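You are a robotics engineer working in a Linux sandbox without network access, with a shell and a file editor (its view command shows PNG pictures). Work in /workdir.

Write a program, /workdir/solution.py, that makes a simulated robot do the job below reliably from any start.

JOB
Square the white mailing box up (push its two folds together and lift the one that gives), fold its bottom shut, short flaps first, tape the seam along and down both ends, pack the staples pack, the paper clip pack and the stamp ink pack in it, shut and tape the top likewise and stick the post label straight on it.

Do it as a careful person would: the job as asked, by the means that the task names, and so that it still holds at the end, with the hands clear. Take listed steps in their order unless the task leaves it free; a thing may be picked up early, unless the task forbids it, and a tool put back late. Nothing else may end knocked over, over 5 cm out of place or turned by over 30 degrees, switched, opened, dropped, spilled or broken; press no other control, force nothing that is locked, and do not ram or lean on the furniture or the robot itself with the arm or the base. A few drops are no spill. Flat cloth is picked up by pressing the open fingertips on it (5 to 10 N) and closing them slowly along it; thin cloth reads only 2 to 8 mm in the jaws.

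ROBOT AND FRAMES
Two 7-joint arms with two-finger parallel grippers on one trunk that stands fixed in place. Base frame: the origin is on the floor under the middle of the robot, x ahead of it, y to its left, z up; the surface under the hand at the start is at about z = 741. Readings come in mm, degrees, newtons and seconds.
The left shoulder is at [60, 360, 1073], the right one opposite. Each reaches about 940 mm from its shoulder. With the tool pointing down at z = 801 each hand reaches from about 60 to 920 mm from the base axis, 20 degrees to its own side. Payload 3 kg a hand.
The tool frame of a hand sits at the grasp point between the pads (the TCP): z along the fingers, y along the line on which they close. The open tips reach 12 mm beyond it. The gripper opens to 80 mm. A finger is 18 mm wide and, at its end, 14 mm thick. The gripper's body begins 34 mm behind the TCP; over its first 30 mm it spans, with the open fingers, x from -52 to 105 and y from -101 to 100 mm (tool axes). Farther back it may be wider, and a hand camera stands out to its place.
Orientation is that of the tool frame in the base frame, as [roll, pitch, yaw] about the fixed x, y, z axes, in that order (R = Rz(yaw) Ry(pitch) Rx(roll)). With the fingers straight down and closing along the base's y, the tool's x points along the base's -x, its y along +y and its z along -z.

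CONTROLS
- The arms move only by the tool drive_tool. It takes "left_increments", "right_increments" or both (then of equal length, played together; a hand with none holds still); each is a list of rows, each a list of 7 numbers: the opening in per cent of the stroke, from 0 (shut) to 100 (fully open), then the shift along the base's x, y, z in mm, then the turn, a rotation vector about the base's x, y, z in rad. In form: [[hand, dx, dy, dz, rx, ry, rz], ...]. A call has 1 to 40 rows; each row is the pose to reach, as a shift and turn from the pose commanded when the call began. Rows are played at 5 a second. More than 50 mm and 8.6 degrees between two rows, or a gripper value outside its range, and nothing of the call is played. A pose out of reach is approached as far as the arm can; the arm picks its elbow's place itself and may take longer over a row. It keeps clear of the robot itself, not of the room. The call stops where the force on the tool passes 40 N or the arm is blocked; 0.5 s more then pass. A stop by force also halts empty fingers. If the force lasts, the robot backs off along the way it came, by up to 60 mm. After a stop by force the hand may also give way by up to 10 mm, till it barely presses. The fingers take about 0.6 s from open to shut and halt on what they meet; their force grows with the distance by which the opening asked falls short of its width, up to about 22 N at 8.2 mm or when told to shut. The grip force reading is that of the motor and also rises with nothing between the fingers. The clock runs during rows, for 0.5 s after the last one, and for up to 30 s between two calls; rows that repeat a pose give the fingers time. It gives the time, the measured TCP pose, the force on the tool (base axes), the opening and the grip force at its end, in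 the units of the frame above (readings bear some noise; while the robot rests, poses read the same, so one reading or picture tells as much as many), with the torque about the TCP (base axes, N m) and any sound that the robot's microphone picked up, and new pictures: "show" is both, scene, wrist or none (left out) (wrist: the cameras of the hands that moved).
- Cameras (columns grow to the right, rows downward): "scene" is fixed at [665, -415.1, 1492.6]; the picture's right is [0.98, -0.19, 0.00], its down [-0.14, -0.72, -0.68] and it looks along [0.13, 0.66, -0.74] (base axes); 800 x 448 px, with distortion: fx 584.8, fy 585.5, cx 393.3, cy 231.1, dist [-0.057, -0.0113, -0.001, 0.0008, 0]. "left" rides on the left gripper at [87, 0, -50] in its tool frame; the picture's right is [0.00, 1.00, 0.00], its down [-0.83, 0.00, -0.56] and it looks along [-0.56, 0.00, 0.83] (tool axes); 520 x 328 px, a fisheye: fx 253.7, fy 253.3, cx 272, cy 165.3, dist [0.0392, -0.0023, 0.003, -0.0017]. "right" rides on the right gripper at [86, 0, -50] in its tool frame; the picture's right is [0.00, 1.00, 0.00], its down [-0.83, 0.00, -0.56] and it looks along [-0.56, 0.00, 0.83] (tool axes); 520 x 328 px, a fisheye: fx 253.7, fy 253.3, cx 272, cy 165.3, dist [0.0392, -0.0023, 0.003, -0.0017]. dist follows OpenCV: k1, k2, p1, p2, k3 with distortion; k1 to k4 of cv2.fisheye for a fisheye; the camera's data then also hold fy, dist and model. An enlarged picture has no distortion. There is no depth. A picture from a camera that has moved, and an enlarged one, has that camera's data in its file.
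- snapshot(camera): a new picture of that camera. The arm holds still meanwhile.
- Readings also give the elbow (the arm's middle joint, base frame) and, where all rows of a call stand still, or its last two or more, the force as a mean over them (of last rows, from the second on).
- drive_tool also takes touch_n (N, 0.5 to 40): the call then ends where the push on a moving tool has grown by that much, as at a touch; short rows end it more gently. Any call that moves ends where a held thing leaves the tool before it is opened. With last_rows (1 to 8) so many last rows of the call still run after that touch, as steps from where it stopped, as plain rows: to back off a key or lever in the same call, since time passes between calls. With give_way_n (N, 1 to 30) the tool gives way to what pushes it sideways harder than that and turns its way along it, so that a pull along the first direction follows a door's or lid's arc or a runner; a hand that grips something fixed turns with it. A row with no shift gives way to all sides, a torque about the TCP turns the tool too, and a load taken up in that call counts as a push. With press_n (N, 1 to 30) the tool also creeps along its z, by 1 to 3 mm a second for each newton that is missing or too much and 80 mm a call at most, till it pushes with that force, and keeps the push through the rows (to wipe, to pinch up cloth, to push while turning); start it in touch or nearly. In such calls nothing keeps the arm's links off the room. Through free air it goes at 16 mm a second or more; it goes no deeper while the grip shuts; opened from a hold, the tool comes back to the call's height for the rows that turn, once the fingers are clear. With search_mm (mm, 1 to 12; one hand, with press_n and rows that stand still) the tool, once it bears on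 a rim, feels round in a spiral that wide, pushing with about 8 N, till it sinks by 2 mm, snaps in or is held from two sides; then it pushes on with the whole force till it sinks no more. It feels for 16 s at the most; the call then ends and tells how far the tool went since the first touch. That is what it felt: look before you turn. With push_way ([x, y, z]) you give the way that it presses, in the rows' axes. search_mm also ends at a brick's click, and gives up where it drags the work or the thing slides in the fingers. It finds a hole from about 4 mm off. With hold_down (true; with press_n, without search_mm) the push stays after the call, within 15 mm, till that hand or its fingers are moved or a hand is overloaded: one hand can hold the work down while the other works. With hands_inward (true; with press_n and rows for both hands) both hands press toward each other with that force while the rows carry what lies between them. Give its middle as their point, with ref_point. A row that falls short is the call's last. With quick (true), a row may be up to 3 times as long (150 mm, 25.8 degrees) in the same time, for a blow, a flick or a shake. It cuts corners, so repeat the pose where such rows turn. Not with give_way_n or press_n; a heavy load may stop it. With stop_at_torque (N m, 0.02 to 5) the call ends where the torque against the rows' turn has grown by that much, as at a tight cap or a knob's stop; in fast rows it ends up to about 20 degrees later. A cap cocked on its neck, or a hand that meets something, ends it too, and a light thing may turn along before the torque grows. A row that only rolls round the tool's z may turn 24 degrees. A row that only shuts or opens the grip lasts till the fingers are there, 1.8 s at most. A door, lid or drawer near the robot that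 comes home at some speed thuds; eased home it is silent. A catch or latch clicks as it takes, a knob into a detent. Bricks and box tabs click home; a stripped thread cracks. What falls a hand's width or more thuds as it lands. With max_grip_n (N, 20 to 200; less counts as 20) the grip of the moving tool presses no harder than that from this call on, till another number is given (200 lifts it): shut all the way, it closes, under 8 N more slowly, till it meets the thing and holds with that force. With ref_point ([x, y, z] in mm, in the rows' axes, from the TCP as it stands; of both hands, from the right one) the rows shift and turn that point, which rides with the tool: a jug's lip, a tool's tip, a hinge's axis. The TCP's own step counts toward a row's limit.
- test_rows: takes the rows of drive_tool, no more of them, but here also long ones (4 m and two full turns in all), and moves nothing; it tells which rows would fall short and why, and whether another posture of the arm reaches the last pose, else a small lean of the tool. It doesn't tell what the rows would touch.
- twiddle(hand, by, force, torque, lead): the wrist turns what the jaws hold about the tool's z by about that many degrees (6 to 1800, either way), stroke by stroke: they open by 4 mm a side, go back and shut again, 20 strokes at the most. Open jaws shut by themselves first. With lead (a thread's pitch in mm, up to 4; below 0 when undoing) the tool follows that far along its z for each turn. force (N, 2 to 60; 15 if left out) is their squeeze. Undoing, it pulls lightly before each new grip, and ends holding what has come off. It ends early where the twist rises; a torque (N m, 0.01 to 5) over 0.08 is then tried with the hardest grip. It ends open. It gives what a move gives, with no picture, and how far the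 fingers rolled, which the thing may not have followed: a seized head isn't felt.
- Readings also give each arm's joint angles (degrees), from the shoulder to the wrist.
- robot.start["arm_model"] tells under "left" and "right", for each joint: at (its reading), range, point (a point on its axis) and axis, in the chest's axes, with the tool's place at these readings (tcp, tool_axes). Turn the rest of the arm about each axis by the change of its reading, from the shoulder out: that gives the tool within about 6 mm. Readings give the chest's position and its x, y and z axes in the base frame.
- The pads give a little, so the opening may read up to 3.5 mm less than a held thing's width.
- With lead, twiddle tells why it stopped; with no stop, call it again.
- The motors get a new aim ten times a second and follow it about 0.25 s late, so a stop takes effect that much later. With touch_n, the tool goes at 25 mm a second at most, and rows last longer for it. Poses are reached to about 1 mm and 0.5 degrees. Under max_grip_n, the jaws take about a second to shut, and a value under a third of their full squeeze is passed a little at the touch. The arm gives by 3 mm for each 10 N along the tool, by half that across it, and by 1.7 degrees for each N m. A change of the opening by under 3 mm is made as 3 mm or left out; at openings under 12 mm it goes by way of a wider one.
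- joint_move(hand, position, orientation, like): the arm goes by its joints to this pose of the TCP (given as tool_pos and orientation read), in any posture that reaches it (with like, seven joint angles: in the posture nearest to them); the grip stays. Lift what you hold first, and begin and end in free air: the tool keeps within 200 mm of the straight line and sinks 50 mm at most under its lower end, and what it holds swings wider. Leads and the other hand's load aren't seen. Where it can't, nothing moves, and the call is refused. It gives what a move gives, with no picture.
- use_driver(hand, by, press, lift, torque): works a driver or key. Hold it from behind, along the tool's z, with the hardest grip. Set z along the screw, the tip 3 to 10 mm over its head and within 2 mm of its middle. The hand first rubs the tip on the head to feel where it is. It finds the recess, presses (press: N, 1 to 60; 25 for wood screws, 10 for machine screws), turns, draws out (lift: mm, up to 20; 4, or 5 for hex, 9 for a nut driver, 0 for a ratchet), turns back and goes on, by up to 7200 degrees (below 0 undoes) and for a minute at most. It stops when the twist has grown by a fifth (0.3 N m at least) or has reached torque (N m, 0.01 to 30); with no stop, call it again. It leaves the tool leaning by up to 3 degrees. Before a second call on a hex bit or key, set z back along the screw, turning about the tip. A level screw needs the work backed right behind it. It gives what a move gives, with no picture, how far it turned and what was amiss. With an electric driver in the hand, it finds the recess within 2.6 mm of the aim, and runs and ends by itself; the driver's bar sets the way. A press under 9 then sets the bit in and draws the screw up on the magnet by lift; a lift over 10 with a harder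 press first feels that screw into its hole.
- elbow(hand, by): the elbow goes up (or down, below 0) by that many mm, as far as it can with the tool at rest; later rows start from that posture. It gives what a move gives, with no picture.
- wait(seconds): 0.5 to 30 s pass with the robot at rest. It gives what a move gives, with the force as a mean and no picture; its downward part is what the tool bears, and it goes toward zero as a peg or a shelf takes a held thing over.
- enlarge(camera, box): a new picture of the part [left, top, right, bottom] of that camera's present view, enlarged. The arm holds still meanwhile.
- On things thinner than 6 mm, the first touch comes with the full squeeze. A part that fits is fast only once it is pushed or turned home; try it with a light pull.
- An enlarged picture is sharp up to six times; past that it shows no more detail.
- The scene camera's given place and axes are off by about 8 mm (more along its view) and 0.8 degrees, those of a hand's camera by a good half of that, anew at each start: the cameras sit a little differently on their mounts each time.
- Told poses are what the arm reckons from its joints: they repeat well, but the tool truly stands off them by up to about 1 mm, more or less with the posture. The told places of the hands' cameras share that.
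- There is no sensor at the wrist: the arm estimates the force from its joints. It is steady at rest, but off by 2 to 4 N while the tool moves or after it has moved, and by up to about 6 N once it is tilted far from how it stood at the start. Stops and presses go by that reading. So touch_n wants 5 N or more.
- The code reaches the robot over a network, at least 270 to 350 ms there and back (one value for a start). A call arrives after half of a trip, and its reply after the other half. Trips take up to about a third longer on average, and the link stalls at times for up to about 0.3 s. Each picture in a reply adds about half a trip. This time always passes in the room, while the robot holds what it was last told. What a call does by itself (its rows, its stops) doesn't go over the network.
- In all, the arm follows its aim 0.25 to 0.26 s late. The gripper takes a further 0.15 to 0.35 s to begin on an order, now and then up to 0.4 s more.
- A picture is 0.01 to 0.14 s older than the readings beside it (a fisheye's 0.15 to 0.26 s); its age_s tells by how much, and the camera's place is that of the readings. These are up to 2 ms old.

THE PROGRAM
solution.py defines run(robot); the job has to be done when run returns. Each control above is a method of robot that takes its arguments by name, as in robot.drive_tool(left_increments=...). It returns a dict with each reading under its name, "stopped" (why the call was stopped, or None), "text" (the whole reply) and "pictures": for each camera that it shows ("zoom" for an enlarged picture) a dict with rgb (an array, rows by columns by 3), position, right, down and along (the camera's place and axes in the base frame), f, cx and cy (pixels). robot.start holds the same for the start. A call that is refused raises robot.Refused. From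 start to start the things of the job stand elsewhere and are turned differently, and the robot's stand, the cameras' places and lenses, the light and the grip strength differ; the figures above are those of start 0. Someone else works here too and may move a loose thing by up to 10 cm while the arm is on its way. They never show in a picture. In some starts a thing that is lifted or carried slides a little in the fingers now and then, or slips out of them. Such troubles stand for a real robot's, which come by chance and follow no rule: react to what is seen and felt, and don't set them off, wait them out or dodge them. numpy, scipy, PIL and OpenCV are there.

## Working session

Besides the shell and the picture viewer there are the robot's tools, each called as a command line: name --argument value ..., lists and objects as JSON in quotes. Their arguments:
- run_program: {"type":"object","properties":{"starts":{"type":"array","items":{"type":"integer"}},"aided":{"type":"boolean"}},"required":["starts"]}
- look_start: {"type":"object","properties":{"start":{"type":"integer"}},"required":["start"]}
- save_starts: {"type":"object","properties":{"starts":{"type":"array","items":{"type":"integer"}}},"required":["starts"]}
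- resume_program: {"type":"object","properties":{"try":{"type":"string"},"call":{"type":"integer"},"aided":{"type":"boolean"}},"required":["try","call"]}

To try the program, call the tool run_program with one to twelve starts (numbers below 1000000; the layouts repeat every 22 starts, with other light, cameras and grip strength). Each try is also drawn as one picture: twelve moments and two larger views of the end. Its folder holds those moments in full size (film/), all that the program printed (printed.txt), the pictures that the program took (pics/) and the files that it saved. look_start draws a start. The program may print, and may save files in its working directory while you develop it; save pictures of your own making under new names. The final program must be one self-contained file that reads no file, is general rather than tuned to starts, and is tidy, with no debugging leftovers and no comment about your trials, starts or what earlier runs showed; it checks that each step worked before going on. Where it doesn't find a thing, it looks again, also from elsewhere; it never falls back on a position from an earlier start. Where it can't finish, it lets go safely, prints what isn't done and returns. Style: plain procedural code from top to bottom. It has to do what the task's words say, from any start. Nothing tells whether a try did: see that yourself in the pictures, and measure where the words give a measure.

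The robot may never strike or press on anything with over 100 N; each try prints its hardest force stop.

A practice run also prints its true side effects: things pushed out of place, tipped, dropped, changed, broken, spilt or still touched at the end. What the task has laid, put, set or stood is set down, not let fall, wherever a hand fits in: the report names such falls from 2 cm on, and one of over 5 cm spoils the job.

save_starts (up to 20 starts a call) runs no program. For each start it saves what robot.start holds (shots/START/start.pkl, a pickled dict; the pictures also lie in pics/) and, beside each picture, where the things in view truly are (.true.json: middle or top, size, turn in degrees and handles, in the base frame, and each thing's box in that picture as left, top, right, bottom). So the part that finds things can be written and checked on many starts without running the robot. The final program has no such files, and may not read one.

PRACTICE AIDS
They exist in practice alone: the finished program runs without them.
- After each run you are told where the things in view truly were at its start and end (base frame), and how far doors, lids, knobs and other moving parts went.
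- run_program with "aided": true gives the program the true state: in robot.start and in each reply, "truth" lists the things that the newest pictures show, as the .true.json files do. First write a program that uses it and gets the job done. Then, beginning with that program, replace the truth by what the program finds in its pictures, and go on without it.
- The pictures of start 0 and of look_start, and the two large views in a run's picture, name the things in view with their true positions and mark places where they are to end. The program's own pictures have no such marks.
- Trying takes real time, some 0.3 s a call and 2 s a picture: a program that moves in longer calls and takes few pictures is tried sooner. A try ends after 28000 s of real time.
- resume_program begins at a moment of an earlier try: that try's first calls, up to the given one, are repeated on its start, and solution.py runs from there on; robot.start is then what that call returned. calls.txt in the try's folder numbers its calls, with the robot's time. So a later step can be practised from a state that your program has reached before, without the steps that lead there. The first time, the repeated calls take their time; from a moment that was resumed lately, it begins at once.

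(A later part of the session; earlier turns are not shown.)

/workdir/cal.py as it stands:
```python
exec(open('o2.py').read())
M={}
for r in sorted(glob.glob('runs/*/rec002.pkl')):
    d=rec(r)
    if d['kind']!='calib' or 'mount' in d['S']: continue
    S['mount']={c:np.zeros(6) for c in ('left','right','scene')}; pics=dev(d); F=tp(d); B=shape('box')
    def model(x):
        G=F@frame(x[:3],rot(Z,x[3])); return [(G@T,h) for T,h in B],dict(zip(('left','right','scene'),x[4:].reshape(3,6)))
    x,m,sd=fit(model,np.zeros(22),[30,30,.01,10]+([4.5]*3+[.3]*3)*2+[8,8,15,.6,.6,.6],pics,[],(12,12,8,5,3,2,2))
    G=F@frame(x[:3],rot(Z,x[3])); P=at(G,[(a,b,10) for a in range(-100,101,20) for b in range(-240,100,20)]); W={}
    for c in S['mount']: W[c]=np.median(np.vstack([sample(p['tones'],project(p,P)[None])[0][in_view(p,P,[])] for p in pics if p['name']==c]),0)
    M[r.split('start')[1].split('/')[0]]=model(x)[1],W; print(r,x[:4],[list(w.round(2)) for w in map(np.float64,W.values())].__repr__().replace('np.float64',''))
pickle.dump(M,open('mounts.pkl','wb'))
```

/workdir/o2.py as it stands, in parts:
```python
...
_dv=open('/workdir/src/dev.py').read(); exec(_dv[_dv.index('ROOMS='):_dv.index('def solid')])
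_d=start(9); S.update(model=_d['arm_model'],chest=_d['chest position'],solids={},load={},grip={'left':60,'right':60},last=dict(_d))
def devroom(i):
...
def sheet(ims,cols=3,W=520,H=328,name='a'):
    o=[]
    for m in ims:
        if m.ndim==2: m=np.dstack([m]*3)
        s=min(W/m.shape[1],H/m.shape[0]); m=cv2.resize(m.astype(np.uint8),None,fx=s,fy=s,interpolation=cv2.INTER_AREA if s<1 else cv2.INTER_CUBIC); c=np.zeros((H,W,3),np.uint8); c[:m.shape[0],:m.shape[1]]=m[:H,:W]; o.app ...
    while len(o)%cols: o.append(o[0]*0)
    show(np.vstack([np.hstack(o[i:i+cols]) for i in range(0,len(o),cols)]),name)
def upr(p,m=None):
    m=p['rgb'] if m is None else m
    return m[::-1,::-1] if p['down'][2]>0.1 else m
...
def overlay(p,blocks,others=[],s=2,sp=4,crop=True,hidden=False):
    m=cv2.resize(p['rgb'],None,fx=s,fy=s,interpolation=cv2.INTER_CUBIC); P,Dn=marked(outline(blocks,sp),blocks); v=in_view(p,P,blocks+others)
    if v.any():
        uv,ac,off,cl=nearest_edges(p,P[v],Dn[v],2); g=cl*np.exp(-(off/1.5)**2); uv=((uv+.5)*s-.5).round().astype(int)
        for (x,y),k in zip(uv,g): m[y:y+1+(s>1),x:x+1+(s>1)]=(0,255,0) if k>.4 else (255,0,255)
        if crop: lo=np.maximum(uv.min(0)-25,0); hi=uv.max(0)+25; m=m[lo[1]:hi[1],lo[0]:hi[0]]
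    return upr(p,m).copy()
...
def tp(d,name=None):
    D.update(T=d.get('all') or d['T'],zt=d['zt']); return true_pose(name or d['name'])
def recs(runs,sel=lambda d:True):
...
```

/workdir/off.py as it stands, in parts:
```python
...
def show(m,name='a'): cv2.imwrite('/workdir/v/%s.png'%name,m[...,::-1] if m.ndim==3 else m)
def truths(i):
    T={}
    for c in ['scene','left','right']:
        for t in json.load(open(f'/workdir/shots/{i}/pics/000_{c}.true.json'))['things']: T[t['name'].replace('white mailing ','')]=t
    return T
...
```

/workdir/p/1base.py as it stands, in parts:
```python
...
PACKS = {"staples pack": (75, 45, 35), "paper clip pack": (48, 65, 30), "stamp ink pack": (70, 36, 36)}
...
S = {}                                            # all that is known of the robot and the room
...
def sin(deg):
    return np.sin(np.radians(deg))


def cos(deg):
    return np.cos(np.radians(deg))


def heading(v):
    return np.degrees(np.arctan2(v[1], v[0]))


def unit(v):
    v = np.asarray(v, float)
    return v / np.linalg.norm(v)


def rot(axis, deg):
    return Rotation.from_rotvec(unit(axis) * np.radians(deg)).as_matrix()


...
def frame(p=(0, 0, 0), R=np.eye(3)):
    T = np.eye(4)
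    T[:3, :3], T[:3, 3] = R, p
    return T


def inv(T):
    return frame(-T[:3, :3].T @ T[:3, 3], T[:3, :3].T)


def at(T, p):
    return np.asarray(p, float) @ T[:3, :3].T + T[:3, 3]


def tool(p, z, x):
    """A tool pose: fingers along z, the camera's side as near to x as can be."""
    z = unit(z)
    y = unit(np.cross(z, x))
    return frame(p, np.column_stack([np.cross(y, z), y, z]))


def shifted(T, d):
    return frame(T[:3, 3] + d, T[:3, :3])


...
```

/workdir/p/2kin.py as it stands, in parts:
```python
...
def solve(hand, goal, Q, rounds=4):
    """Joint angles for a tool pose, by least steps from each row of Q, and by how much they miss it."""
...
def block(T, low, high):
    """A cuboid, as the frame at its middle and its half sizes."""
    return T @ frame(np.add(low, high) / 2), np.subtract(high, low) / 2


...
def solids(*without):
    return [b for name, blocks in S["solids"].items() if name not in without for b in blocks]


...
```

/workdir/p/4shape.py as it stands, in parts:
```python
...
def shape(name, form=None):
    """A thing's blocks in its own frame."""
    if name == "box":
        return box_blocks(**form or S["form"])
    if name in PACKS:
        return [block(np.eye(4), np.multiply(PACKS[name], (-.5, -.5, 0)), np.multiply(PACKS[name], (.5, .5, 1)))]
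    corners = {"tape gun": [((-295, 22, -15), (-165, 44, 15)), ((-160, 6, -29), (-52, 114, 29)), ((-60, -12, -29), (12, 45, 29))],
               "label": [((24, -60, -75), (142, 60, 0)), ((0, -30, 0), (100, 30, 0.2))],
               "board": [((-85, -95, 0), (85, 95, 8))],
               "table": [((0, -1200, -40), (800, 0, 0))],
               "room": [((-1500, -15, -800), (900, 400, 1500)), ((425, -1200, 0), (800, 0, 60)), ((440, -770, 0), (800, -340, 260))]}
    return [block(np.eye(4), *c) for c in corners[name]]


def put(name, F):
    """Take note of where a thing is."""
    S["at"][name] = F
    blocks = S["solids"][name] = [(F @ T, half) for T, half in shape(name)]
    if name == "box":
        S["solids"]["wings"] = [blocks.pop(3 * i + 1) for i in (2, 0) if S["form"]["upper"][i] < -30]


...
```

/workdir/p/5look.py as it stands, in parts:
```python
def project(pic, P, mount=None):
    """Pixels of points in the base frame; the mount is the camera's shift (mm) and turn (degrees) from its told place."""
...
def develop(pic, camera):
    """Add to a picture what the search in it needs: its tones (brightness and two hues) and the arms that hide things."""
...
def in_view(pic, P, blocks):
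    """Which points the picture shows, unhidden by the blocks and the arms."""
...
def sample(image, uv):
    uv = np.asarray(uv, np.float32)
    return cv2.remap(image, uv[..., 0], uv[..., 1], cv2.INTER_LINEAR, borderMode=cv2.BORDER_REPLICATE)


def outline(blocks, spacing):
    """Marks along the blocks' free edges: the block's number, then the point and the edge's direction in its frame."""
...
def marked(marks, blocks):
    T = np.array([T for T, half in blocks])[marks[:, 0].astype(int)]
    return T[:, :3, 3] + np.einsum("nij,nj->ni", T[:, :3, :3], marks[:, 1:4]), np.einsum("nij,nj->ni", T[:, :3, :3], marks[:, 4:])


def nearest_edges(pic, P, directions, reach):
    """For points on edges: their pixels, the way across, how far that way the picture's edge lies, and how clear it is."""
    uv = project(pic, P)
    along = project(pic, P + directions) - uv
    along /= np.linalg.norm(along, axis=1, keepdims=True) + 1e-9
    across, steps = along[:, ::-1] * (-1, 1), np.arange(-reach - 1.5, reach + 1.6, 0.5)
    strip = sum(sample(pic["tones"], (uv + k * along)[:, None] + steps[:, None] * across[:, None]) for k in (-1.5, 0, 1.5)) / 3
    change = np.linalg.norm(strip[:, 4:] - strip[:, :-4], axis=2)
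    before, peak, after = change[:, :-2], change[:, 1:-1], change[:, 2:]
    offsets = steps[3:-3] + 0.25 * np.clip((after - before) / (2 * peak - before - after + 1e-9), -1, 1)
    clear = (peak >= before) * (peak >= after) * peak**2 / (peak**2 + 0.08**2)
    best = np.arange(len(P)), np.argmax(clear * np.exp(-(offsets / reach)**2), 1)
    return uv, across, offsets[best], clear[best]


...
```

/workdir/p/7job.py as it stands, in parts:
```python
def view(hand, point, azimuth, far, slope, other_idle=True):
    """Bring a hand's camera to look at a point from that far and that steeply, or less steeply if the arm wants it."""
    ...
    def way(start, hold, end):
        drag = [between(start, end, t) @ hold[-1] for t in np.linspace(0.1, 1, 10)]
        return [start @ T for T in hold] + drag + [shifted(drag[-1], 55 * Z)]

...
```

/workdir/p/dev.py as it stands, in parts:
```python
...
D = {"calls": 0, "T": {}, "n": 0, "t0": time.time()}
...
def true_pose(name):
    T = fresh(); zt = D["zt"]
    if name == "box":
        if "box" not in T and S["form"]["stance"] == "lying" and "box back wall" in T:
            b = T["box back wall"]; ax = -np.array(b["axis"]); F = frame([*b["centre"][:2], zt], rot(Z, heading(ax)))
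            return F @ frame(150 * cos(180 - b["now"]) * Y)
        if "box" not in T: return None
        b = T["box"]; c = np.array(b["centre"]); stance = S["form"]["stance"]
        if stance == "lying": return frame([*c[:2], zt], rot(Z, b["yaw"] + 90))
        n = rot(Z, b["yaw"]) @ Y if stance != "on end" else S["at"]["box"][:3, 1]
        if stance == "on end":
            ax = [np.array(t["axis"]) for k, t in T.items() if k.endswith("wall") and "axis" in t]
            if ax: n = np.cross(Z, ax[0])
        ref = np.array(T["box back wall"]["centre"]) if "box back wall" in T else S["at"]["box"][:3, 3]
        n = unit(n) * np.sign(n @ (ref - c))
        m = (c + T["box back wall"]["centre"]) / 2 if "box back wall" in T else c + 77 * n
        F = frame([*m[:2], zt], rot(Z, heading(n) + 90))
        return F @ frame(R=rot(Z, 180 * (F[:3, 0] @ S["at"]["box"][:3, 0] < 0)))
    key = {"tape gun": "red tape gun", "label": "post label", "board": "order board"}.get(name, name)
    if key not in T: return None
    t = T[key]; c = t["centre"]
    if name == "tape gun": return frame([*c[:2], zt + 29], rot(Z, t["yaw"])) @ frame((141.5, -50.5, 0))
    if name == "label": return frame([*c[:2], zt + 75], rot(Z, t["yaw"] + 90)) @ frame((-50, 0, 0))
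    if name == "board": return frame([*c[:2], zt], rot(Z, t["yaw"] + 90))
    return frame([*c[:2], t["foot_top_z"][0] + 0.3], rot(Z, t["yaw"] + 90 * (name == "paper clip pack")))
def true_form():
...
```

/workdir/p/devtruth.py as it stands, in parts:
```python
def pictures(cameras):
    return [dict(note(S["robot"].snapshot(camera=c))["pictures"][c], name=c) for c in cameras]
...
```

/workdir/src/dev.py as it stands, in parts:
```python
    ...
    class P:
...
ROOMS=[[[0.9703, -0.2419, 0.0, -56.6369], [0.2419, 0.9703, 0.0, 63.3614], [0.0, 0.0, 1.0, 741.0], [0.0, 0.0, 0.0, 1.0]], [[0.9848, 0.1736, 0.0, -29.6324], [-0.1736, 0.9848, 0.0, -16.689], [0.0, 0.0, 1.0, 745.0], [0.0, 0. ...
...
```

```bash
cd /workdir && cat > t.py <<'E'
exec(open('o2.py').read())
np.set_printoptions(precision=2)
C={}
def add(k,p,P,B):
    v=in_view(p,P,B)
    if v.any(): C.setdefault(k,[]).append(sample(p['tones'],project(p,P[v])[None])[0]-S['white'][p['name']])
rng=np.random.default_rng(0)
def skin(T,h,n=60):
    u=rng.uniform(-.8,.8,(n,3)); u[np.arange(n),rng.choice(3,n,p=(1/h)/(1/h).sum())]=rng.choice([-1,1],n); return at(T,u*h)
for d,pics in recs(['56','57','59'],lambda d:d['kind'] in('locate','check')):
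    F=tp(d)
    if F is None: continue
    if d['name']=='box': S['form']=d['form']
    put(d['name'],F); B=solids('room')
    for p in pics[:-1]:
        n=d['name']
        if n=='box':
            if d['step']<6:
                for b in S['solids'][n]: add('card',p,skin(*b,10),B)
            if d['step']==16 and d['kind']=='locate': add('tape',p,skin(F@frame((0,0,52)),np.array([113.5,20,52.5])),B)
            add('wood',p,at(S['at']['table'],rng.uniform([10,-1100,0],[400,-10,0],(60,3))),B)
        elif n in PACKS: add(n,p,skin(*S['solids'][n][0]),B); add('board',p,skin(*S['solids']['board'][0]),B)
        elif n=='tape gun': add('handle',p,skin(*S['solids'][n][0]),B); add('roll',p,at(F,[(-104+46*cos(a),60+46*sin(a),23) for a in range(0,360,20)]),[])
        elif n=='label': add('feeder',p,skin(*block(F,(33,-59,-75),(140,59,-2))),[block(F,(33,-59,-75),(140,59,-2)),S['solids'][n][1]]); add('label',p,skin(*S['solids'][n][1]),[])
for k,v in C.items():
    v=np.vstack(v); print('%-16s'%k,len(v),*np.percentile(v,[3,15,50,85,97],axis=0).T)
E
python3 t.py
```

```text
card             3962 [-1.33 -0.72 -0.43 -0.04  0.06] [-0.04 -0.02 -0.    0.01  0.05] [-0.03 -0.01  0.    0.03  0.1 ]
wood             3864 [-0.88 -0.49 -0.3  -0.14 -0.05] [-0.04  0.03  0.05  0.06  0.07] [-0.09  0.1   0.16  0.18  0.19]
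handle           314 [-1.37 -1.28 -0.99 -0.58 -0.46] [0.47 0.6  0.75 0.84 0.9 ] [-0.09 -0.    0.03  0.17  0.19]
roll             260 [-0.95 -0.82 -0.69 -0.57 -0.45] [0.25 0.31 0.35 0.37 0.38] [0.12 0.31 0.49 0.56 0.6 ]
staples pack     189 [-1.43 -1.19 -0.85 -0.34 -0.01] [-0.55 -0.41 -0.23 -0.1  -0.06] [-0.62 -0.56 -0.39 -0.2  -0.13]
board            357 [-1.17 -0.7  -0.51 -0.38 -0.29] [0.11 0.12 0.14 0.16 0.35] [0.13 0.18 0.2  0.23 0.26]
paper clip pack  116 [-1.55 -1.3  -0.6  -0.38 -0.29] [0.09 0.12 0.13 0.18 0.2 ] [0.41 0.69 0.94 1.08 1.21]
stamp ink pack   141 [-1.7  -1.35 -0.96 -0.29 -0.05] [0.18 0.34 0.84 1.02 1.09] [-0.03 -0.02  0.02  0.13  0.17]
tape             34 [-1.11 -0.74 -0.66 -0.57 -0.49] [0.21 0.33 0.37 0.38 0.39] [0.23 0.44 0.58 0.62 0.64]
feeder           49 [-1.47 -1.32 -0.92 -0.73  0.06] [-0.09 -0.07 -0.06 -0.04 -0.02] [-0.15 -0.12 -0.1  -0.06 -0.03]
label            240 [-0.53 -0.25  0.11  0.22  0.28] [-0.03 -0.02 -0.02 -0.01 -0.01] [-0.06 -0.05 -0.03 -0.02 -0.02]
```

```bash
cd /workdir && python3 - <<'E'
s=open('p/5look.py').read()
s=s[:s.index("def nearest_edges")]+'''def edge_profiles(pic, P, directions, reach):
    """For points on edges: their pixels, the way across, and how sharply the picture changes at each half pixel that way."""
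    uv = project(pic, P)
    along = project(pic, P + directions) - uv
    along /= np.linalg.norm(along, axis=1, keepdims=True) + 1e-9
    across, steps = along[:, ::-1] * (-1, 1), np.arange(-reach - 1.5, reach + 1.6, 0.5)
    strip = sum(sample(pic["tones"], (uv + k * along)[:, None] + steps[:, None] * across[:, None]) for k in (-1.5, 0, 1.5)) / 3
    return uv, across, np.linalg.norm(strip[:, 4:] - strip[:, :-4], axis=2)


def peaks(change):
    """The offsets of the edges in profiles, and how clear they are (0 to 1)."""
    before, peak, after = change[:, :-2], change[:, 1:-1], change[:, 2:]
    steps = np.arange(peak.shape[1]) - peak.shape[1] // 2
    offsets = steps / 2 + np.clip((after - before) / (2 * peak - before - after + 1e-9), -1, 1) / 4
    return offsets, (peak >= before) * (peak >= after) * peak**2 / (peak**2 + 0.08**2)


def matches(marks, blocks, pics, others, slack=1.5):
    """For each mark in view, how well it lies on an edge."""
    P, directions = marked(marks, blocks)
    found = [[]]
    for pic in pics:
        shown = in_view(pic, P, blocks + others)
        if shown.any():
            offsets, clear = peaks(edge_profiles(pic, P[shown], directions[shown], 2 * slack)[2])
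            found.append(np.max(clear * np.exp(-(offsets / slack)**2), 1))
    return np.concatenate(found)


def sweep(J, clear, spread):
    """The change of the first three numbers, and then of each other one, that brings most marks onto edges."""
    middle = clear.shape[1] // 2
    near = np.pad(cv2.blur(cv2.dilate(clear.astype(np.float32), np.ones((1, 7))), (5, 1)), ((0, 0), (1, 1)), constant_values=0.2)
    span = np.minimum(2.5 * spread, 0.3 * middle / (np.sqrt(np.sum(J**2, 0) / (1 + np.sum(J != 0, 0))) + 1e-9))
    line, step = np.linspace(-1, 1, 13), np.zeros(len(spread))
    cube = np.stack(np.meshgrid(line, line, line), -1).reshape(-1, 3) @ np.diag(span)[:3]
    for changes in (cube, *(line[:, None] * d for d in np.diag(span)[3:]), cube[::3] / 5):
        columns = np.rint(2 * (step + changes) @ J.T).astype(int).clip(-middle - 1, middle + 1) + middle + 1
        worth = near[np.arange(len(J)), columns].sum(1) - 0.5 * np.sum(((step + changes) / spread)**2, 1)
        step = step + changes[np.argmax(worth)]
    return step


def fit(model, start, spread, pics, others, reaches=(24, 12, 4, 2.5, 2), spacing=6):
    """Adjust the numbers of a model, which gives blocks and the cameras' mounts, till its edges lie on those in the pictures."""
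    x, spread = np.array(start, float), np.array(spread, float)
    marks = outline(model(x)[0], spacing)
    for reach in reaches:
        models = [model(x + d) for d in np.vstack([0 * x, np.eye(len(x)) * 0.05])]
        points = [marked(marks, blocks) for blocks, mounts in models]
        S["mount"] = models[0][1]
        J, change = [], []
        for pic in pics:
            shown = in_view(pic, points[0][0], models[0][0] + others)
            if shown.any():
                pixels = np.array([project(pic, P[shown], mounts[pic["name"]]) for (P, d), (b, mounts) in zip(points, models)])
                uv, across, profiles = edge_profiles(pic, points[0][0][shown], points[0][1][shown], reach)
                J.append(np.sum((pixels[1:] - uv) * across, 2).T / 0.05)
                change.append(profiles)
        if not J:
            break
        J, (offsets, clear) = np.vstack(J), peaks(np.vstack(change))
        if reach > 10:
            x += sweep(J, clear, spread)
            continue
        best = np.arange(len(J)), np.argmax(clear * np.exp(-(offsets / reach)**2), 1)
        offsets, clear, step = offsets[best], clear[best], 0 * x
        for scale in (1, 0.6, 0.4, 0.4):
            weights = 0.3 * clear / (1 + ((offsets - J @ step) / (scale * reach))**2)**2
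            step = np.linalg.solve(J.T * weights @ J + np.diag(spread**-2), J.T @ (weights * offsets) + (start - x) / spread**2)
        x += step
    blocks, S["mount"] = model(x)
    found = matches(marks, blocks, pics, others)
    return x, found.sum() / (len(found) + 8)


def colour_map(pic, colour):
    """For each pixel, how surely it is of that colour."""
    if colour not in pic["maps"]:
        low, high = np.array(COLOURS[colour], np.float32).T
        tones = pic["tones"] - np.float32(S["white"][pic["name"]])
        pic["maps"][colour] = np.clip(0.5 + (np.minimum(tones - low, high - tones) / np.float32((0.2, 0.05, 0.05))).min(2), 0, 1)
    return pic["maps"][colour]


def coloured(pics, P, colour, blocks):
    """The share of the points in view that have that colour; nan if too few are in view."""
    seen = np.concatenate([sample(colour_map(pic, colour), project(pic, P)[None])[0][in_view(pic, P, blocks)] for pic in pics])
    return seen.mean() if len(seen) > len(P) / 4 else np.nan


def open_view(pic):
    """The pixels that are not taken up by the arms."""
    if "open" not in pic["maps"]:
        mask, eye = np.ones(pic["tones"].shape[:2], np.float32), pic["told"][:3, 3]
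        for *middle, radius in pic["arms"]:
            if unit(middle - eye) @ pic["told"][:3, 2] > 0.5:
                rim = at(tool(middle, middle - eye, pic["told"][:3, 0]), [rot(Z, a) @ X * radius for a in range(0, 360, 30)])
                cv2.fillPoly(mask, [np.int32(project(pic, rim))], 0)
        pic["maps"]["open"] = np.pad(mask[1:-1, 1:-1], 1)
    return pic["maps"]["open"]


def likely_places(parts, places, pics, count):
    """Of many places, a few distinct ones where a thing's parts fall on their own colours in the pictures."""
    hits, seen = np.zeros((2, len(places)))
    rng = np.random.default_rng(0)
    for colour in sorted({colour for b, colour in parts}):
        P = np.vstack([at(T, rng.beta(0.6, 0.6, (40, 3)) * 1.9 * half - 0.95 * half) for (T, half), c in parts if c == colour])
        P = rng.permutation(P)[:80] @ places[:, :3, :3].transpose(0, 2, 1) + places[:, None, :3, 3]
        for pic in pics:
            both_maps = cv2.blur(cv2.merge([colour_map(pic, colour) * open_view(pic), open_view(pic)]), (5, 5))
            hit, shown = sample(both_maps, project(pic, P)).mean(1).T
            hits, seen = hits + hit, seen + shown
    worth, best = hits / (seen + 0.15 * seen.max() + 1e-9), []
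    for i in range(count):
        best.append(places[np.argmax(worth)])
        alike = (np.linalg.norm(places[:, :3, 3] - best[-1][:3, 3], axis=1) < 30) & (places[:, :3, 0] @ best[-1][:3, 0] > cos(17))
        worth[alike] = -1
    return best
'''
open('p/5look.py','w').write(s)
open('p/6find.py','w').write('''

def drum(x, y, radius, low, high, colour, count=6):
    side = radius * np.tan(np.pi / 2 / count)
    return [(block(frame((x, y, 0), rot(Z, 180 * i / count)), (-radius, -side, low), (radius, side, high)), colour) for i in range(count)]


def looks(name):
    """A thing's parts and their colours, in its own frame."""
    if name == "tape gun":
        return ([(block(np.eye(4), (-291, 23, -13.5), (-163, 43, 13.5)), "red")] + drum(-103.6, 59.6, 53.2, -23, 23, "tape")
                + drum(-103.6, 59.6, 36.6, 23, 24, "red") + drum(0, 0, 12, -25, 25, "tape", 4))
    colours = {"box": ["card"] * 12, "label": ["dark", "paper"], "board": ["board"],
               "staples pack": ["blue"], "paper clip pack": ["yellow"], "stamp ink pack": ["red"]}
    return list(zip(shape(name), colours[name]))


def moved(F, x):
    return F @ frame((x[0], x[1], 0), rot(Z, x[2]))


def around(F, xs, ys, turns):
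    places = np.array([F @ frame(R=rot(Z, turn)) for turn in turns])[:, None].repeat(len(xs) * len(ys), 1)
    places[:, :, :3, 3] = at(F, [(x, y, 0) for x in xs for y in ys])
    return places.reshape(-1, 4, 4)


def settle(name, F, pics, form):
    """Fit a thing that stands about there; gives how well it fits, its place and the box's form."""
    others = solids("table", "room", "board", name, *["wings"] * (name == "box"))
    own = [b for b, colour in looks(name)]
    start, spread = [0, 0, 0], [12, 12, 6]
    if name == "box":
        start += [form["shear"]] + form["upper"]
        spread += [0.3 if form["shear"] < 5 else 3] + [8 if form["stance"] in ("standing", "upright") else 1] * 4

    def form_of(x):
        return dict(form, shear=x[3], upper=list(x[4:])) if name == "box" else form

    def model(x):
        return [(moved(F, x) @ T, half) for T, half in (shape(name, form_of(x)) if name == "box" else own)], S["mount"]

    x, match = fit(model, start, spread, pics, others, spacing=6 if name == "box" else 3.5)
    return match, moved(F, x), form_of(x)


def flap_angles(F, form, pics):
    """Try each upper flap at all its angles and keep the one that the pictures show."""
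    upper = list(form["upper"])
    for side in (0, 2, 1, 3):
        angles, worth = np.r_[upper[side], np.arange(-100, 111, 7)], []
        for angle in angles:
            blocks = [(F @ T, half) for T, half in shape("box", dict(form, upper=upper[:side] + [angle] + upper[side + 1:]))]
            flap = [blocks.pop(3 * side + 1)]
            worth.append(np.sum(matches(outline(flap, 8), flap, pics, blocks, 2.5) - 0.45) + 5 * (not worth))
        upper[side] = angles[np.argmax(worth)]
    return upper


def search(name, pics, places=None, count=3):
    """The best fit of a thing in the pictures, near its last place or at one of the places given."""
    starts = []
    if places is None:
        steps = np.arange(-120, 121, 15)
        starts, places = [S["at"][name]], around(S["at"][name], steps, steps, range(-40, 41, 8))
    starts += likely_places(looks(name), places, pics, count)
    match, F, form = max((settle(name, F, pics, S["form"]) for F in starts), key=lambda fitted: fitted[0])
    if name == "box" and form["stance"] in ("standing", "upright"):
        upper = flap_angles(F, form, pics)
        if upper != form["upper"]:
            return settle(name, F, pics, dict(form, upper=upper))
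    return match, F, form
''')
s=open('p/1base.py').read()
s=s.replace('S = {}  ','''COLOURS = {                                       # against white card, in logs: brightness, red to green, green to blue
    "card": ((-1.1, 1), (-.06, .05), (-.08, .08)), "paper": ((-.45, 1), (-.07, .05), (-.1, .08)),
    "dark": ((-4, -.65), (-.15, .05), (-.22, .05)), "wood": ((-1, .3), (0, .25), (.09, .32)),
    "board": ((-1.3, .2), (.095, .25), (.1, .35)), "tape": ((-2, .3), (.18, .5), (.2, .8)),
    "red": ((-3, .3), (.4, 3), (-.3, .28)), "yellow": ((-2, .3), (-.05, .26), (.45, 3)), "blue": ((-3, .3), (-3, -.1), (-3, -.2))}
S = {}  ''')
open('p/1base.py','w').write(s)
s=open('p/4shape.py').read()
s=s.replace('((24, -60, -75), (142, 60, 0)), ((0, -30, 0), (100, 30, 0.2))','((33, -59, -75), (140, 59, -2.5)), ((0, -30, -0.2), (100, 30, 0.2))')
open('p/4shape.py','w').write(s)
s=open('o2.py').read()
s=s.replace("uv,ac,off,cl=nearest_edges(p,P[v],Dn[v],2); g=cl*np.exp(-(off/1.5)**2);","uv,ac,ch=edge_profiles(p,P[v],Dn[v],3); off,cl=peaks(ch); g=(cl*np.exp(-(off/1.5)**2)).max(1);")
open('o2.py','w').write(s)
E
cat > ev.py <<'E'
exec(open('o2.py').read())
for d,pics in recs(sys.argv[1:],lambda d:d['kind'] in('locate','check')):
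    n=d['name']; G=tp(d); t=time.time()
    m,F,form=search(n,pics[:-1])
    e=inv(G)@F if G is not None else np.eye(4)*np.nan
    print(d['id'],d['step'],d['kind'][0],n[:5],"%.2f"%m,np.r_[e[:2,3],heading(e[:,0])],(np.r_[form['shear'],form['upper']]-np.r_[d['form']['shear'],d['form']['upper']]).round().astype(int) if n=='box' else '',"%.1fs"%(time.time()-t))
E
python3 ev.py 59_13
```

```text
59_13 3 1 c box 0.71 [-0.3  0.   0.2] [0 0 0 0 0] 0.5s
59_13 4 1 l box 0.80 [-0.6 -0.3  0.1] [ 0  0 -1 -1  0] 0.7s
59_13 5 1 c box 0.70 [0.9 0.6 0. ] [0 0 1 0 0] 0.5s
59_13 6 1 l box 0.73 [-0.9  0.9 -0. ] [ 0  0  1 -1  0] 0.7s
59_13 7 1 c box 0.73 [ 0.4  1.6 -0. ] [0 0 2 0 0] 0.5s
59_13 8 1 l box 0.69 [-1.1 -0.1 -0. ] [ 0  0  0 -1 -1] 0.7s
59_13 9 2 c box 0.64 [ 1.9 -1.2  0.4] [ 1  0  2 -2  1] 0.6s
59_13 10 2 l box 0.75 [-1.8 -0.2  0. ] [ 0  1 -1  0  1] 1.2s
59_13 11 3 c box 0.71 [-2.5 -0.9  0.2] [ 1  0 -2  0  0] 1.1s
59_13 12 3 l box 0.69 [-1.4 -0.6  0.3] [1 1 1 0 2] 1.4s
59_13 13 4 c box 0.72 [ 0.8 -0.3  0.3] [ 1  2 -6  0  2] 0.7s
59_13 14 4 l box 0.72 [-1.6 -1.   0.1] [ 1  0  3 -1 -1] 1.2s
59_13 15 5 c box 0.65 [-0.9 -2.6  0.1] [1 3 5 0 4] 1.1s
59_13 16 5 l box 0.67 [-0.8 -0.3  0.1] [ 1  2  1  2 -1] 1.2s
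59_13 17 6 l tape  0.75 [-0.4  0.9  0.6]  0.3s
59_13 18 6 c tape  0.78 [-1.   1.2  0.4]  0.3s
59_13 19 6 c box 0.59 [-0.3 -1.5  0. ] [1 3 1 0 1] 0.7s
59_13 20 6 l box 0.54 [-1.8 -0.6  0.3] [  1 -13  -8 -18 -10] 1.3s
59_13 21 7 c box 0.47 [ 2.6 -0.9 -1.5] [0 4 0 4 0] 1.0s
59_13 22 7 l box 0.66 [-0.6 -1.5  0.1] [0 0 0 0 0] 0.7s
59_13 23 7 c box 0.43 [-1.  -1.1 -1.3] [0 0 0 0 0] 0.5s
59_13 24 7 l box 0.74 [ 1.  -0.8 -0.4] [-1  0  0  0  0] 1.2s
59_13 25 8 c box 0.71 [ 0.3 -1.2 -0.4] [-1  1  1  0  2] 1.1s
59_13 26 8 l box 0.73 [ 1.9  0.  -0. ] [-1 -1  1 -1  0] 1.3s
59_13 27 9 c box 0.59 [-1.   0.2  0.3] [ 0  3  0 -2  0] 0.7s
59_13 28 9 l box 0.72 [ 0.4 -0.2  0.4] [-1  0  0 -1  0] 1.3s
59_13 29 10 l stapl 0.70 [ 1.1 -1.2  0.3]  0.1s
59_13 30 10 c stapl 0.48 [1.  0.8 0.4]  0.1s
59_13 31 10 c box 0.69 [ 1.6 -0.3  0.5] [-1 -2  1  0  0] 0.8s
59_13 32 11 l paper 0.66 [-1.6 -0.9 -0.1]  0.1s
59_13 33 11 c paper 0.56 [ 0.9 -0.1 -0.6]  0.1s
59_13 34 11 c box 0.77 [ 1.3 -0.6  0.4] [-1 -2  1  0  1] 0.8s
59_13 35 12 l stamp 0.73 [-1.3 -0.1  0.4]  0.1s
59_13 36 12 c stamp 0.58 [ 0.2  0.5 -0.2]  0.1s
59_13 37 12 c box 0.71 [ 1.2 -0.3  0.4] [-1 -2  1 -2  0] 0.8s
59_13 38 13 c box 0.67 [ 0.6 -0.6  0.5] [-1  0 -2  6 -1] 1.1s
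59_13 39 13 l box 0.68 [ 0.2 -0.5  0.5] [-1 -1  1 -1  1] 1.4s
59_13 40 14 c box 0.71 [ 0.8 -3.2  0.3] [-1  1  1 -1 -2] 0.8s
59_13 41 14 l box 0.72 [ 1.3 -0.6 -0.6] [-1 -1  2  0 -2] 1.5s
59_13 42 15 c box 0.66 [ 2.2  2.  -0.1] [0 0 5 2 0] 1.0s
59_13 43 15 l box 0.69 [ 1.1 -0.4 -0.2] [-1  1  2  2 -3] 1.1s
59_13 44 16 l tape  0.77 [-1.5 -0.4 -0.1]  0.4s
59_13 45 16 c tape  0.78 [-1.7 -0.  -0.2]  0.3s
59_13 46 16 c box 0.59 [ 1.4  1.8 -0.3] [-2  0  2  2 -1] 0.8s
59_13 47 16 l box 0.54 [ 0.9 -0.2 -0.2] [ -1 -16  -5 -14  -7] 1.2s
59_13 48 17 l label 0.86 [-1.2 -0.9  0.6]  0.2s
59_13 49 17 c label 0.81 [ 0.5 -1.6  0.7]  0.2s
59_13 50 17 c box 0.62 [   1.9 -101.1   -0. ] [ 0  0  0 -4  0] 0.6s
59_13 51 17 l box 0.56 [ 0.8 -0.5 -0.2] [ -1  18  12 -39  -5] 1.3s
```

```bash
cd /workdir
cat >> p/6find.py <<'E'


def guess_white(pic):
    """The tones of white card in a camera, judged from the table's wood."""
    tones = pic["tones"][::2, ::2].reshape(-1, 3)
    tones = tones[tones[:, 0] > np.percentile(tones[:, 0], 98) - 0.7]
    wood = tones[tones[:, 2] > np.percentile(tones[:, 2], 85)]
    return np.median(wood, 0) - (-0.3, 0.055, 0.185)


def find_table(pics, height):
    """The table's front left corner, where the wood ends at the floor and at the wall."""
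    corners = [(turn, rot(Z, turn) @ (x, y, height)) for turn in np.arange(-27, 28, 1.5) for x in range(420, 641, 12) for y in range(380, 801, 12)]
    places = np.array([frame(p) for turn, p in corners])
    places[:, :3, :3] = Rotation.from_euler("z", [[turn] for turn, p in corners], degrees=True).as_matrix()
    worth = np.zeros(len(places))
    for pic in pics:
        maps = cv2.blur(cv2.merge([colour_map(pic, "wood"), open_view(pic)]), (7, 7))
        sides = []
        for front, left in (((18, 0), (-18, 0)), ((-18, -30), (0, 25))):
            P = np.array([(front[0], y, front[1]) for y in range(-1000, -20, 50)] + [(x, *left) for x in range(20, 380, 30)])
            sides.append(sample(maps, project(pic, P @ places[:, :3, :3].transpose(0, 2, 1) + places[:, None, :3, 3])))
        worth += np.sum((sides[0] - sides[1])[..., 0] * (sides[0] * sides[1])[..., 1], 1)
    return places[np.argmax(worth)], worth.max()
E
cat > t.py <<'E'
exec(open('o2.py').read())
def f(i):
    d=start(i); S.update(model=d['arm_model'],chest=d['chest position'],solids={},at={},load={},grip={'left':80,'right':80},last=dict(d),mount={c:np.zeros(6) for c in d['pictures']})
    S['form']=dict(stance="lying", shear=2, upper=[0, 0, 0, 0], lower=0); t=time.time()
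    pics=[develop(p,c) for c,p in d['pictures'].items()]; S['white']={p['name']:guess_white(p) for p in pics}
    T,w=find_table(pics,740); e=inv(np.array(ROOMS[i%22])@frame((530,555,0)))@T; out="%d T %s %.1f w%.0f"%(i,e[:2,3].round(),heading(e[:,0]),w)
    D.update(T=truths(i),zt=740)
    for n in ('box','tape gun','label','board',*PACKS):
        z={'tape gun':29,'label':75,'box':0,'board':0}.get(n,8); S['at'][n]=T
        pl=around(shifted(T,z*Z),range(40,420,18),range(-1190,-100,18),np.arange(-48,49,8)-90*(n=='tape gun') if n not in PACKS else range(-90,90,15))
        m,F,form=search(n,pics[1:],pl,4); put(n,F); G=true_pose(n)
        if G is not None: e=inv(G)@F; out+=" |%s %.2f %d %d"%(n[:3],m,np.linalg.norm(e[:2,3]),(heading(e[:,0])+90)%180-90)
        else: out+=" |%s %.2f ?"%(n[:3],m)
    return out+" %.0fs"%(time.time()-t)+(str([list(map(float,w.round(2))) for w in S['white'].values()]) if i in(0,13,9) else '')
from multiprocessing import Pool
print(list(start(0)['pictures']),start(0)['pictures']['scene'].keys(),start(0)['pictures']['scene'].get('model'))
for s in Pool(2).imap(f,range(22)): print(s)
E
python3 t.py
```

```text
['scene', 'right', 'left'] dict_keys(['position', 'right', 'down', 'along', 'f', 'cx', 'cy', 'fy', 'dist', 'model', 'age_s', 'rgb']) radial
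0 T [ 19. -15.] -0.5 w71 |box 0.59 6 0 |tap 0.60 ? |lab 0.58 1 -1 |boa 0.51 12 0 |sta 0.58 30 -48 |pap 0.59 21 -3 |sta 0.57 2 2 4s[[5.03, 0.01, 0.02], [5.14, 0.01, 0.03], [5.24, -0.0, 0.02]]
1 T [ 30. -40.] -2.0 w61 |box 0.57 3 0 |tap 0.66 3 0 |lab 0.56 3 0 |boa 0.64 ? |sta 0.70 3 -1 |pap 0.68 2 1 |sta 0.75 4 0 4s
2 T [ 14. -10.] -0.5 w55 |box 0.60 9 0 |tap 0.64 4 0 |lab 0.63 7 0 |boa 0.54 14 0 |sta 0.43 827 72 |pap 0.65 41 -77 |sta 0.63 11 0 4s
3 T [  9. -18.] 0.5 w76 |box 0.52 3 0 |tap 0.66 6 1 |lab 0.49 23 -4 |boa 0.52 ? |sta 0.57 8 -2 |pap 0.63 27 -79 |sta 0.69 11 -1 4s
4 T [10. -9.] -1.5 w74 |box 0.53 4 0 |tap 0.34 ? |lab 0.73 10 -1 |boa 0.69 5 0 |sta 0.53 8 21 |pap 0.63 16 -6 |sta 0.00 6 0 4s
5 T [-18. -50.] 5.0 w61 |box 0.51 7 0 |tap 0.69 ? |lab 0.57 13 5 |boa 0.57 ? |sta 0.56 8 -1 |pap 0.56 10 -5 |sta 0.13 569 72 4s
6 T [ 28. -33.] -1.5 w64 |box 0.48 6 0 |tap 0.76 6 0 |lab 0.55 4 0 |boa 0.50 ? |sta 0.48 14 8 |pap 0.52 30 84 |sta 0.50 6 0 4s
7 T [ 15. -44.] 1.5 w50 |box 0.53 1 0 |tap 0.70 12 1 |lab 0.52 9 0 |boa 0.59 9 0 |sta 0.63 6 0 |pap 0.70 8 0 |sta 0.72 4 0 4s
8 T [35.  3.] -7.5 w64 |box 0.67 8 0 |tap 0.58 ? |lab 0.67 17 0 |boa 0.62 ? |sta 0.64 2 -4 |pap 0.71 14 4 |sta 0.65 5 -1 4s
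9 T [8. 0.] -1.0 w59 |box 0.65 7 0 |tap 0.66 7 0 |lab 0.68 5 0 |boa 0.70 8 0 |sta 0.71 7 -1 |pap 0.71 8 0 |sta 0.77 7 0 4s[[5.08, -0.02, 0.01], [5.19, -0.04, 0.03], [5.15, 0.03, 0.05]]
10 T [  7. -63.] 0.0 w56 |box 0.55 10 0 |tap 0.63 10 0 |lab 0.61 11 0 |boa 0.47 16 -4 |sta 0.64 16 4 |pap 0.56 18 -4 |sta 0.00 738 -58 4s
11 T [51. -1.] -6.0 w68 |box 0.69 5 0 |tap 0.71 6 0 |lab 0.58 5 -1 |boa 0.74 5 0 |sta 0.76 4 -3 |pap 0.59 28 -79 |sta 0.77 4 -1 4s
12 T [2. 9.] -1.5 w49 |box 0.43 4 0 |tap 0.67 8 0 |lab 0.57 5 0 |boa 0.71 4 -1 |sta 0.64 12 0 |pap 0.65 3 -2 |sta 0.62 7 -1 4s
13 T [ 30. -29.] -1.5 w78 |box 0.69 3 0 |tap 0.73 5 0 |lab 0.75 3 0 |boa 0.60 ? |sta 0.62 1 0 |pap 0.54 11 -82 |sta 0.41 562 73 4s[[5.11, 0.03, 0.08], [5.27, 0.04, 0.09], [5.18, 0.08, 0.12]]
14 T [ 26. -19.] -1.5 w82 |box 0.51 7 0 |tap 0.61 8 0 |lab 0.44 12 0 |boa 0.49 ? |sta 0.60 12 0 |pap 0.54 52 -6 |sta 0.58 6 -2 4s
15 T [  6. -14.] 2.5 w60 |box 0.56 9 0 |tap 0.57 9 0 |lab 0.53 13 0 |boa 0.57 10 0 |sta 0.68 6 0 |pap 0.59 9 -1 |sta 0.70 10 -4 4s
16 T [ 25. -64.] -2.5 w65 |box 0.67 11 0 |tap 0.67 19 0 |lab 0.59 23 0 |boa 0.57 ? |sta 0.65 12 -4 |pap 0.64 26 12 |sta 0.63 13 0 4s
17 T [ 77. -28.] -11.0 w70 |box 0.57 2 0 |tap 0.78 ? |lab 0.64 9 0 |boa 0.65 3 0 |sta 0.67 2 0 |pap 0.67 4 0 |sta 0.69 3 1 4s
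18 T [14.  7.] 0.5 w42 |box 0.46 5 1 |tap 0.56 9 0 |lab 0.50 12 0 |boa 0.63 ? |sta 0.65 4 -1 |pap 0.62 7 1 |sta 0.65 6 0 4s
19 T [ 2. -9.] -0.5 w53 |box 0.53 10 0 |tap 0.80 10 0 |lab 0.62 13 0 |boa 0.52 10 0 |sta 0.58 16 -3 |pap 0.60 14 0 |sta 0.57 10 -2 4s
20 T [-14. -38.] 4.5 w38 |box 0.59 6 0 |tap 0.67 5 0 |lab 0.62 5 0 |boa 0.45 4 1 |sta 0.59 5 -2 |pap 0.57 9 0 |sta 0.55 8 -2 4s
21 T [57. -8.] -8.0 w61 |box 0.54 1 0 |tap 0.77 9 0 |lab 0.55 8 0 |boa 0.66 3 0 |sta 0.68 1 0 |pap 0.70 3 0 |sta 0.68 3 -1 4s
```

```bash
cd /workdir && cat > t2.py <<'E'
exec(open('o2.py').read())
ims=[]
for i in (17,10):
    d=start(i); S.update(model=d['arm_model'],chest=d['chest position'],solids={},at={},load={},grip={'left':80,'right':80},last=dict(d),mount={c:np.zeros(6) for c in d['pictures']})
    pics=[develop(p,c) for c,p in d['pictures'].items()]; S['white']={p['name']:guess_white(p) for p in pics}
    T,w=find_table(pics,740); R=np.array(ROOMS[i])@frame((530,555,0))
    for p in pics:
        m=p['rgb'].copy(); m[...,2]=np.maximum(m[...,2],255*colour_map(p,'wood')); m=(m*(.5+.5*open_view(p))[...,None]).astype(np.uint8)
        for F,c in((T,(255,0,0)),(R,(0,255,0))):
            for u in project(p,at(F,[(0,y,0) for y in range(-1195,1,15)]+[(x,y,0) for x in range(0,600,15) for y in(0,-1195)])): cv2.circle(m,tuple(np.int32(u.clip(-9,999)).tolist()),1,c,-1)
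        ims.append(upr(p,m))
sheet(ims)
E
python3 t2.py && echo ok
```

```text
ok
```

View /workdir/v/a.png

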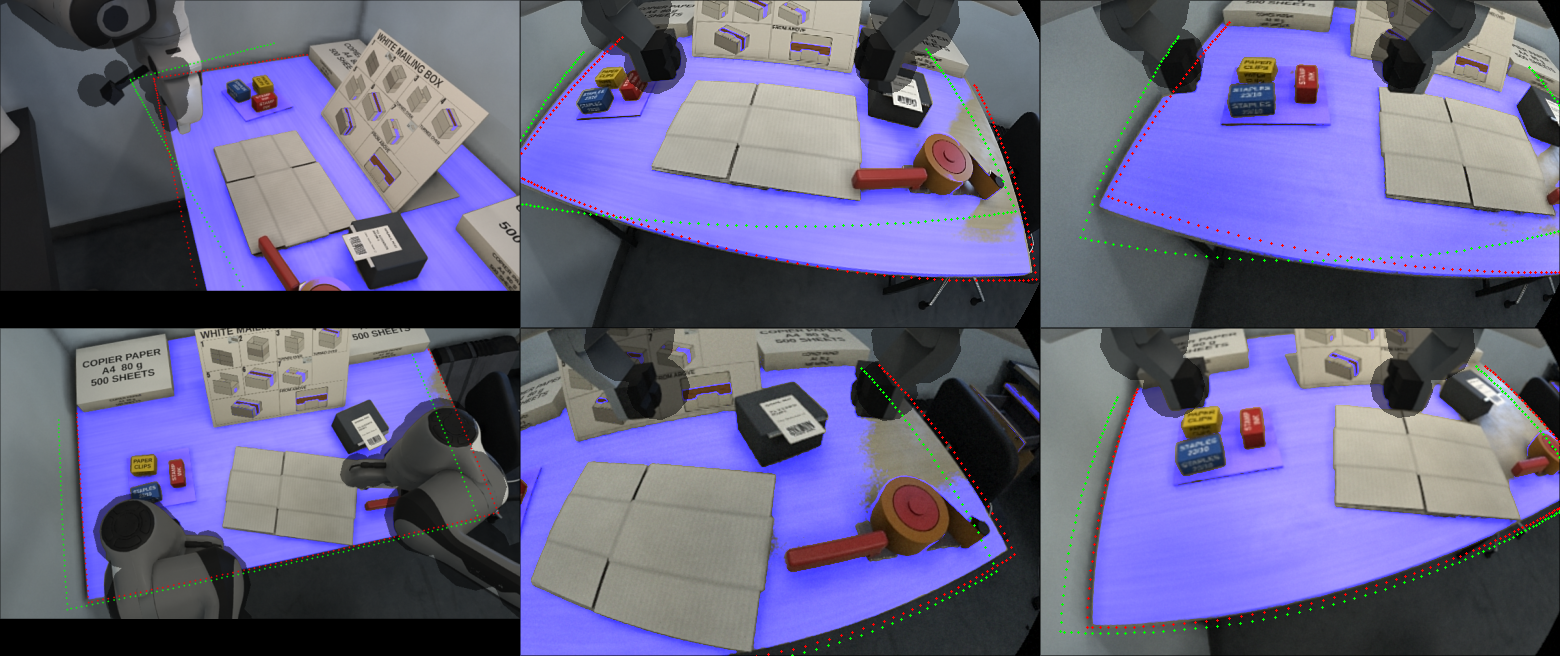

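```bash
cd /workdir && cat > t2.py <<'E'
exec(open('o2.py').read())
def f(i):
    d=start(i); S.update(model=d['arm_model'],chest=d['chest position'],solids={},at={},load={},grip={'left':80,'right':80},last=dict(d),mount={c:np.zeros(6) for c in d['pictures']})
    S['form']=dict(stance="lying", shear=2, upper=[0, 0, 0, 0], lower=0)
    pics=[develop(p,c) for c,p in d['pictures'].items()]; S['white']={p['name']:guess_white(p) for p in pics}
    D.update(T=truths(i)); zt=D['zt']=D['T']['staples pack']['foot_top_z'][0]-8
    T,w=find_table(pics,zt); B=[]
    for n in ('box','tape gun','label','board',*PACKS):
        G=true_pose(n)
        if G is not None: B+=[(G@b[0],b[1]) for b,c in looks(n)]
    fit(lambda x:(B,dict(zip(('left','right','scene'),x.reshape(3,6)))),np.zeros(18),([4.5]*3+[.3]*3)*2+[8,8,15,.6,.6,.6],pics,[],(10,10,6,4,2,2))
    x,m=fit(lambda x:([block(moved(T,x),(0,-1190-x[3],-28-x[4]),(800,0,0))],S['mount']),np.zeros(5),[12,12,2,.1,.1],pics,B,spacing=15)
    T=moved(T,x); o="%d %s %.1f m%.2f"%(i,at(inv(T),(0,0,0))[:2],heading(T[:,0]),m)
    def sc(P,dr):
        v=[np.max((lambda oc:oc[1]*np.exp(-oc[0]**2))(peaks(edge_profiles(p,P[in_view(p,P,B)],dr,3)[2])),1).sum() for p in pics if in_view(p,P,B).any()]; return sum(v)
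    W=np.arange(1140,1230,2); t=np.arange(12,50,2)
    o+=" W%d t%d"%(W[np.argmax([sc(at(T,[(a,-w,0) for a in range(0,400,10)]),T[:3,0]) for w in W])],t[np.argmax([sc(at(T,[(0,-a,-w) for a in range(0,1100,15)]),T[:3,1]) for w in t])])
    for n in ('box','tape gun','label','board'):
        G=true_pose(n)
        if G is not None: e=inv(T)@G; o+=" |%s %d %d %d"%(n[:3],*e[:2,3],heading(e[:,0]))
    G=np.stack(np.meshgrid(np.arange(750,-20,-3),np.arange(20,-1220,-3),[0],indexing='ij'),-1)[:,:,0]; m=sample(pics[0]['rgb'],project(pics[0],at(T,G)))
    m[(750-425)//3,::3]=m[250,::3]=(255,0,0); m[::3,7]=m[::3,120]=m[::3,263]=(255,0,0)
    return o,T,m
from multiprocessing import Pool
R=Pool(2).map(f,range(22)); print("\n".join(r[0] for r in R)); pickle.dump([r[1] for r in R],open('tables.pkl','wb')); sheet([r[2] for r in R[::2]+R[21:]],4,414,257)
E
python3 t2.py
```

```text
0 [-505.5 -625.3] 14.2 m0.60 W1202 t26 |box 245 -558 -7 |lab 262 -894 0 |boa 298 -294 0
1 [-508.2 -516.5] -11.4 m0.62 W1192 t26 |box 219 -529 24 |tap 44 -1078 -89 |lab 226 -836 -19
2 [-505.  -523.4] 7.6 m0.59 W1200 t12 |box 182 -544 10 |tap 90 -1117 -92 |lab 235 -918 -6 |boa 300 -285 0
3 [-517.  -547.9] -11.1 m0.54 W1198 t28 |box 183 -526 0 |tap 124 -1115 -74 |lab 267 -880 29
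4 [-543.2 -550.9] -0.4 m0.55 W1202 t30 |box 198 -526 0 |lab 234 -892 0 |boa 299 -286 0
5 [-529.9 -526.9] 2.3 m0.55 W1200 t26 |box 180 -539 -24 |lab 230 -961 16
6 [-514.4 -524.5] -2.9 m0.61 W1194 t28 |box 209 -567 -19 |tap 48 -1090 -89 |lab 264 -842 -1
7 [-514.3 -546.6] -14.1 m0.57 W1196 t28 |box 196 -530 -6 |tap 63 -1114 -95 |lab 246 -822 -28 |boa 299 -249 0
8 [-557.2 -574.5] 10.9 m0.58 W1200 t26 |box 175 -534 -13 |lab 268 -907 -9
9 [-529. -541.] 1.1 m0.46 W1190 t18 |box 182 -552 -12 |tap 60 -1122 -85 |lab 264 -887 -3 |boa 301 -276 0
10 [-515.1 -639.7] 12.9 m0.55 W1200 t22 |box 205 -539 -19 |tap 46 -1094 -92 |lab 247 -873 14 |boa 300 -241 0
11 [-535.6 -553.4] -10.7 m0.57 W1200 t28 |box 201 -563 -21 |tap 127 -1087 -83 |lab 272 -880 17 |boa 302 -290 4
12 [-481.6 -533.1] 2.7 m0.50 W1190 t26 |box 248 -556 0 |tap 158 -1092 -72 |lab 308 -884 -3 |boa 345 -286 0
13 [-526.8 -531.4] -11.1 m0.64 W1190 t28 |box 209 -525 15 |tap 93 -1068 -99 |lab 275 -907 2
14 [-540.5 -552.9] -3.0 m0.59 W1198 t26 |box 189 -531 -10 |tap 77 -1123 -81 |lab 257 -899 25
15 [-508.2 -522.7] -8.7 m0.58 W1190 t26 |box 200 -517 28 |tap 71 -1101 -95 |lab 249 -818 -20 |boa 296 -264 -1
16 [-541.1 -541.1] 14.4 m0.64 W1200 t28 |box 176 -524 -16 |tap 55 -1070 -89 |lab 261 -851 -17
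17 [-509.4 -552.5] -10.7 m0.62 W1200 t28 |box 231 -546 0 |lab 278 -888 -4 |boa 295 -240 9
18 [-530.8 -543.2] -8.4 m0.52 W1200 t26 |box 198 -557 -19 |tap 70 -1098 -83 |lab 250 -907 -22
19 [-505.8 -520.3] -4.2 m0.54 W1200 t26 |box 213 -529 11 |tap 72 -1097 -92 |lab 272 -851 -26 |boa 300 -285 0
20 [-516.8 -531.8] -5.1 m0.46 W1196 t12 |box 199 -518 0 |tap 91 -1070 -89 |lab 237 -886 24 |boa 302 -293 -3
21 [-525.7 -534.9] -2.4 m0.51 W1200 t26 |box 177 -544 16 |tap 135 -1085 -84 |lab 274 -884 22 |boa 297 -257 7
```

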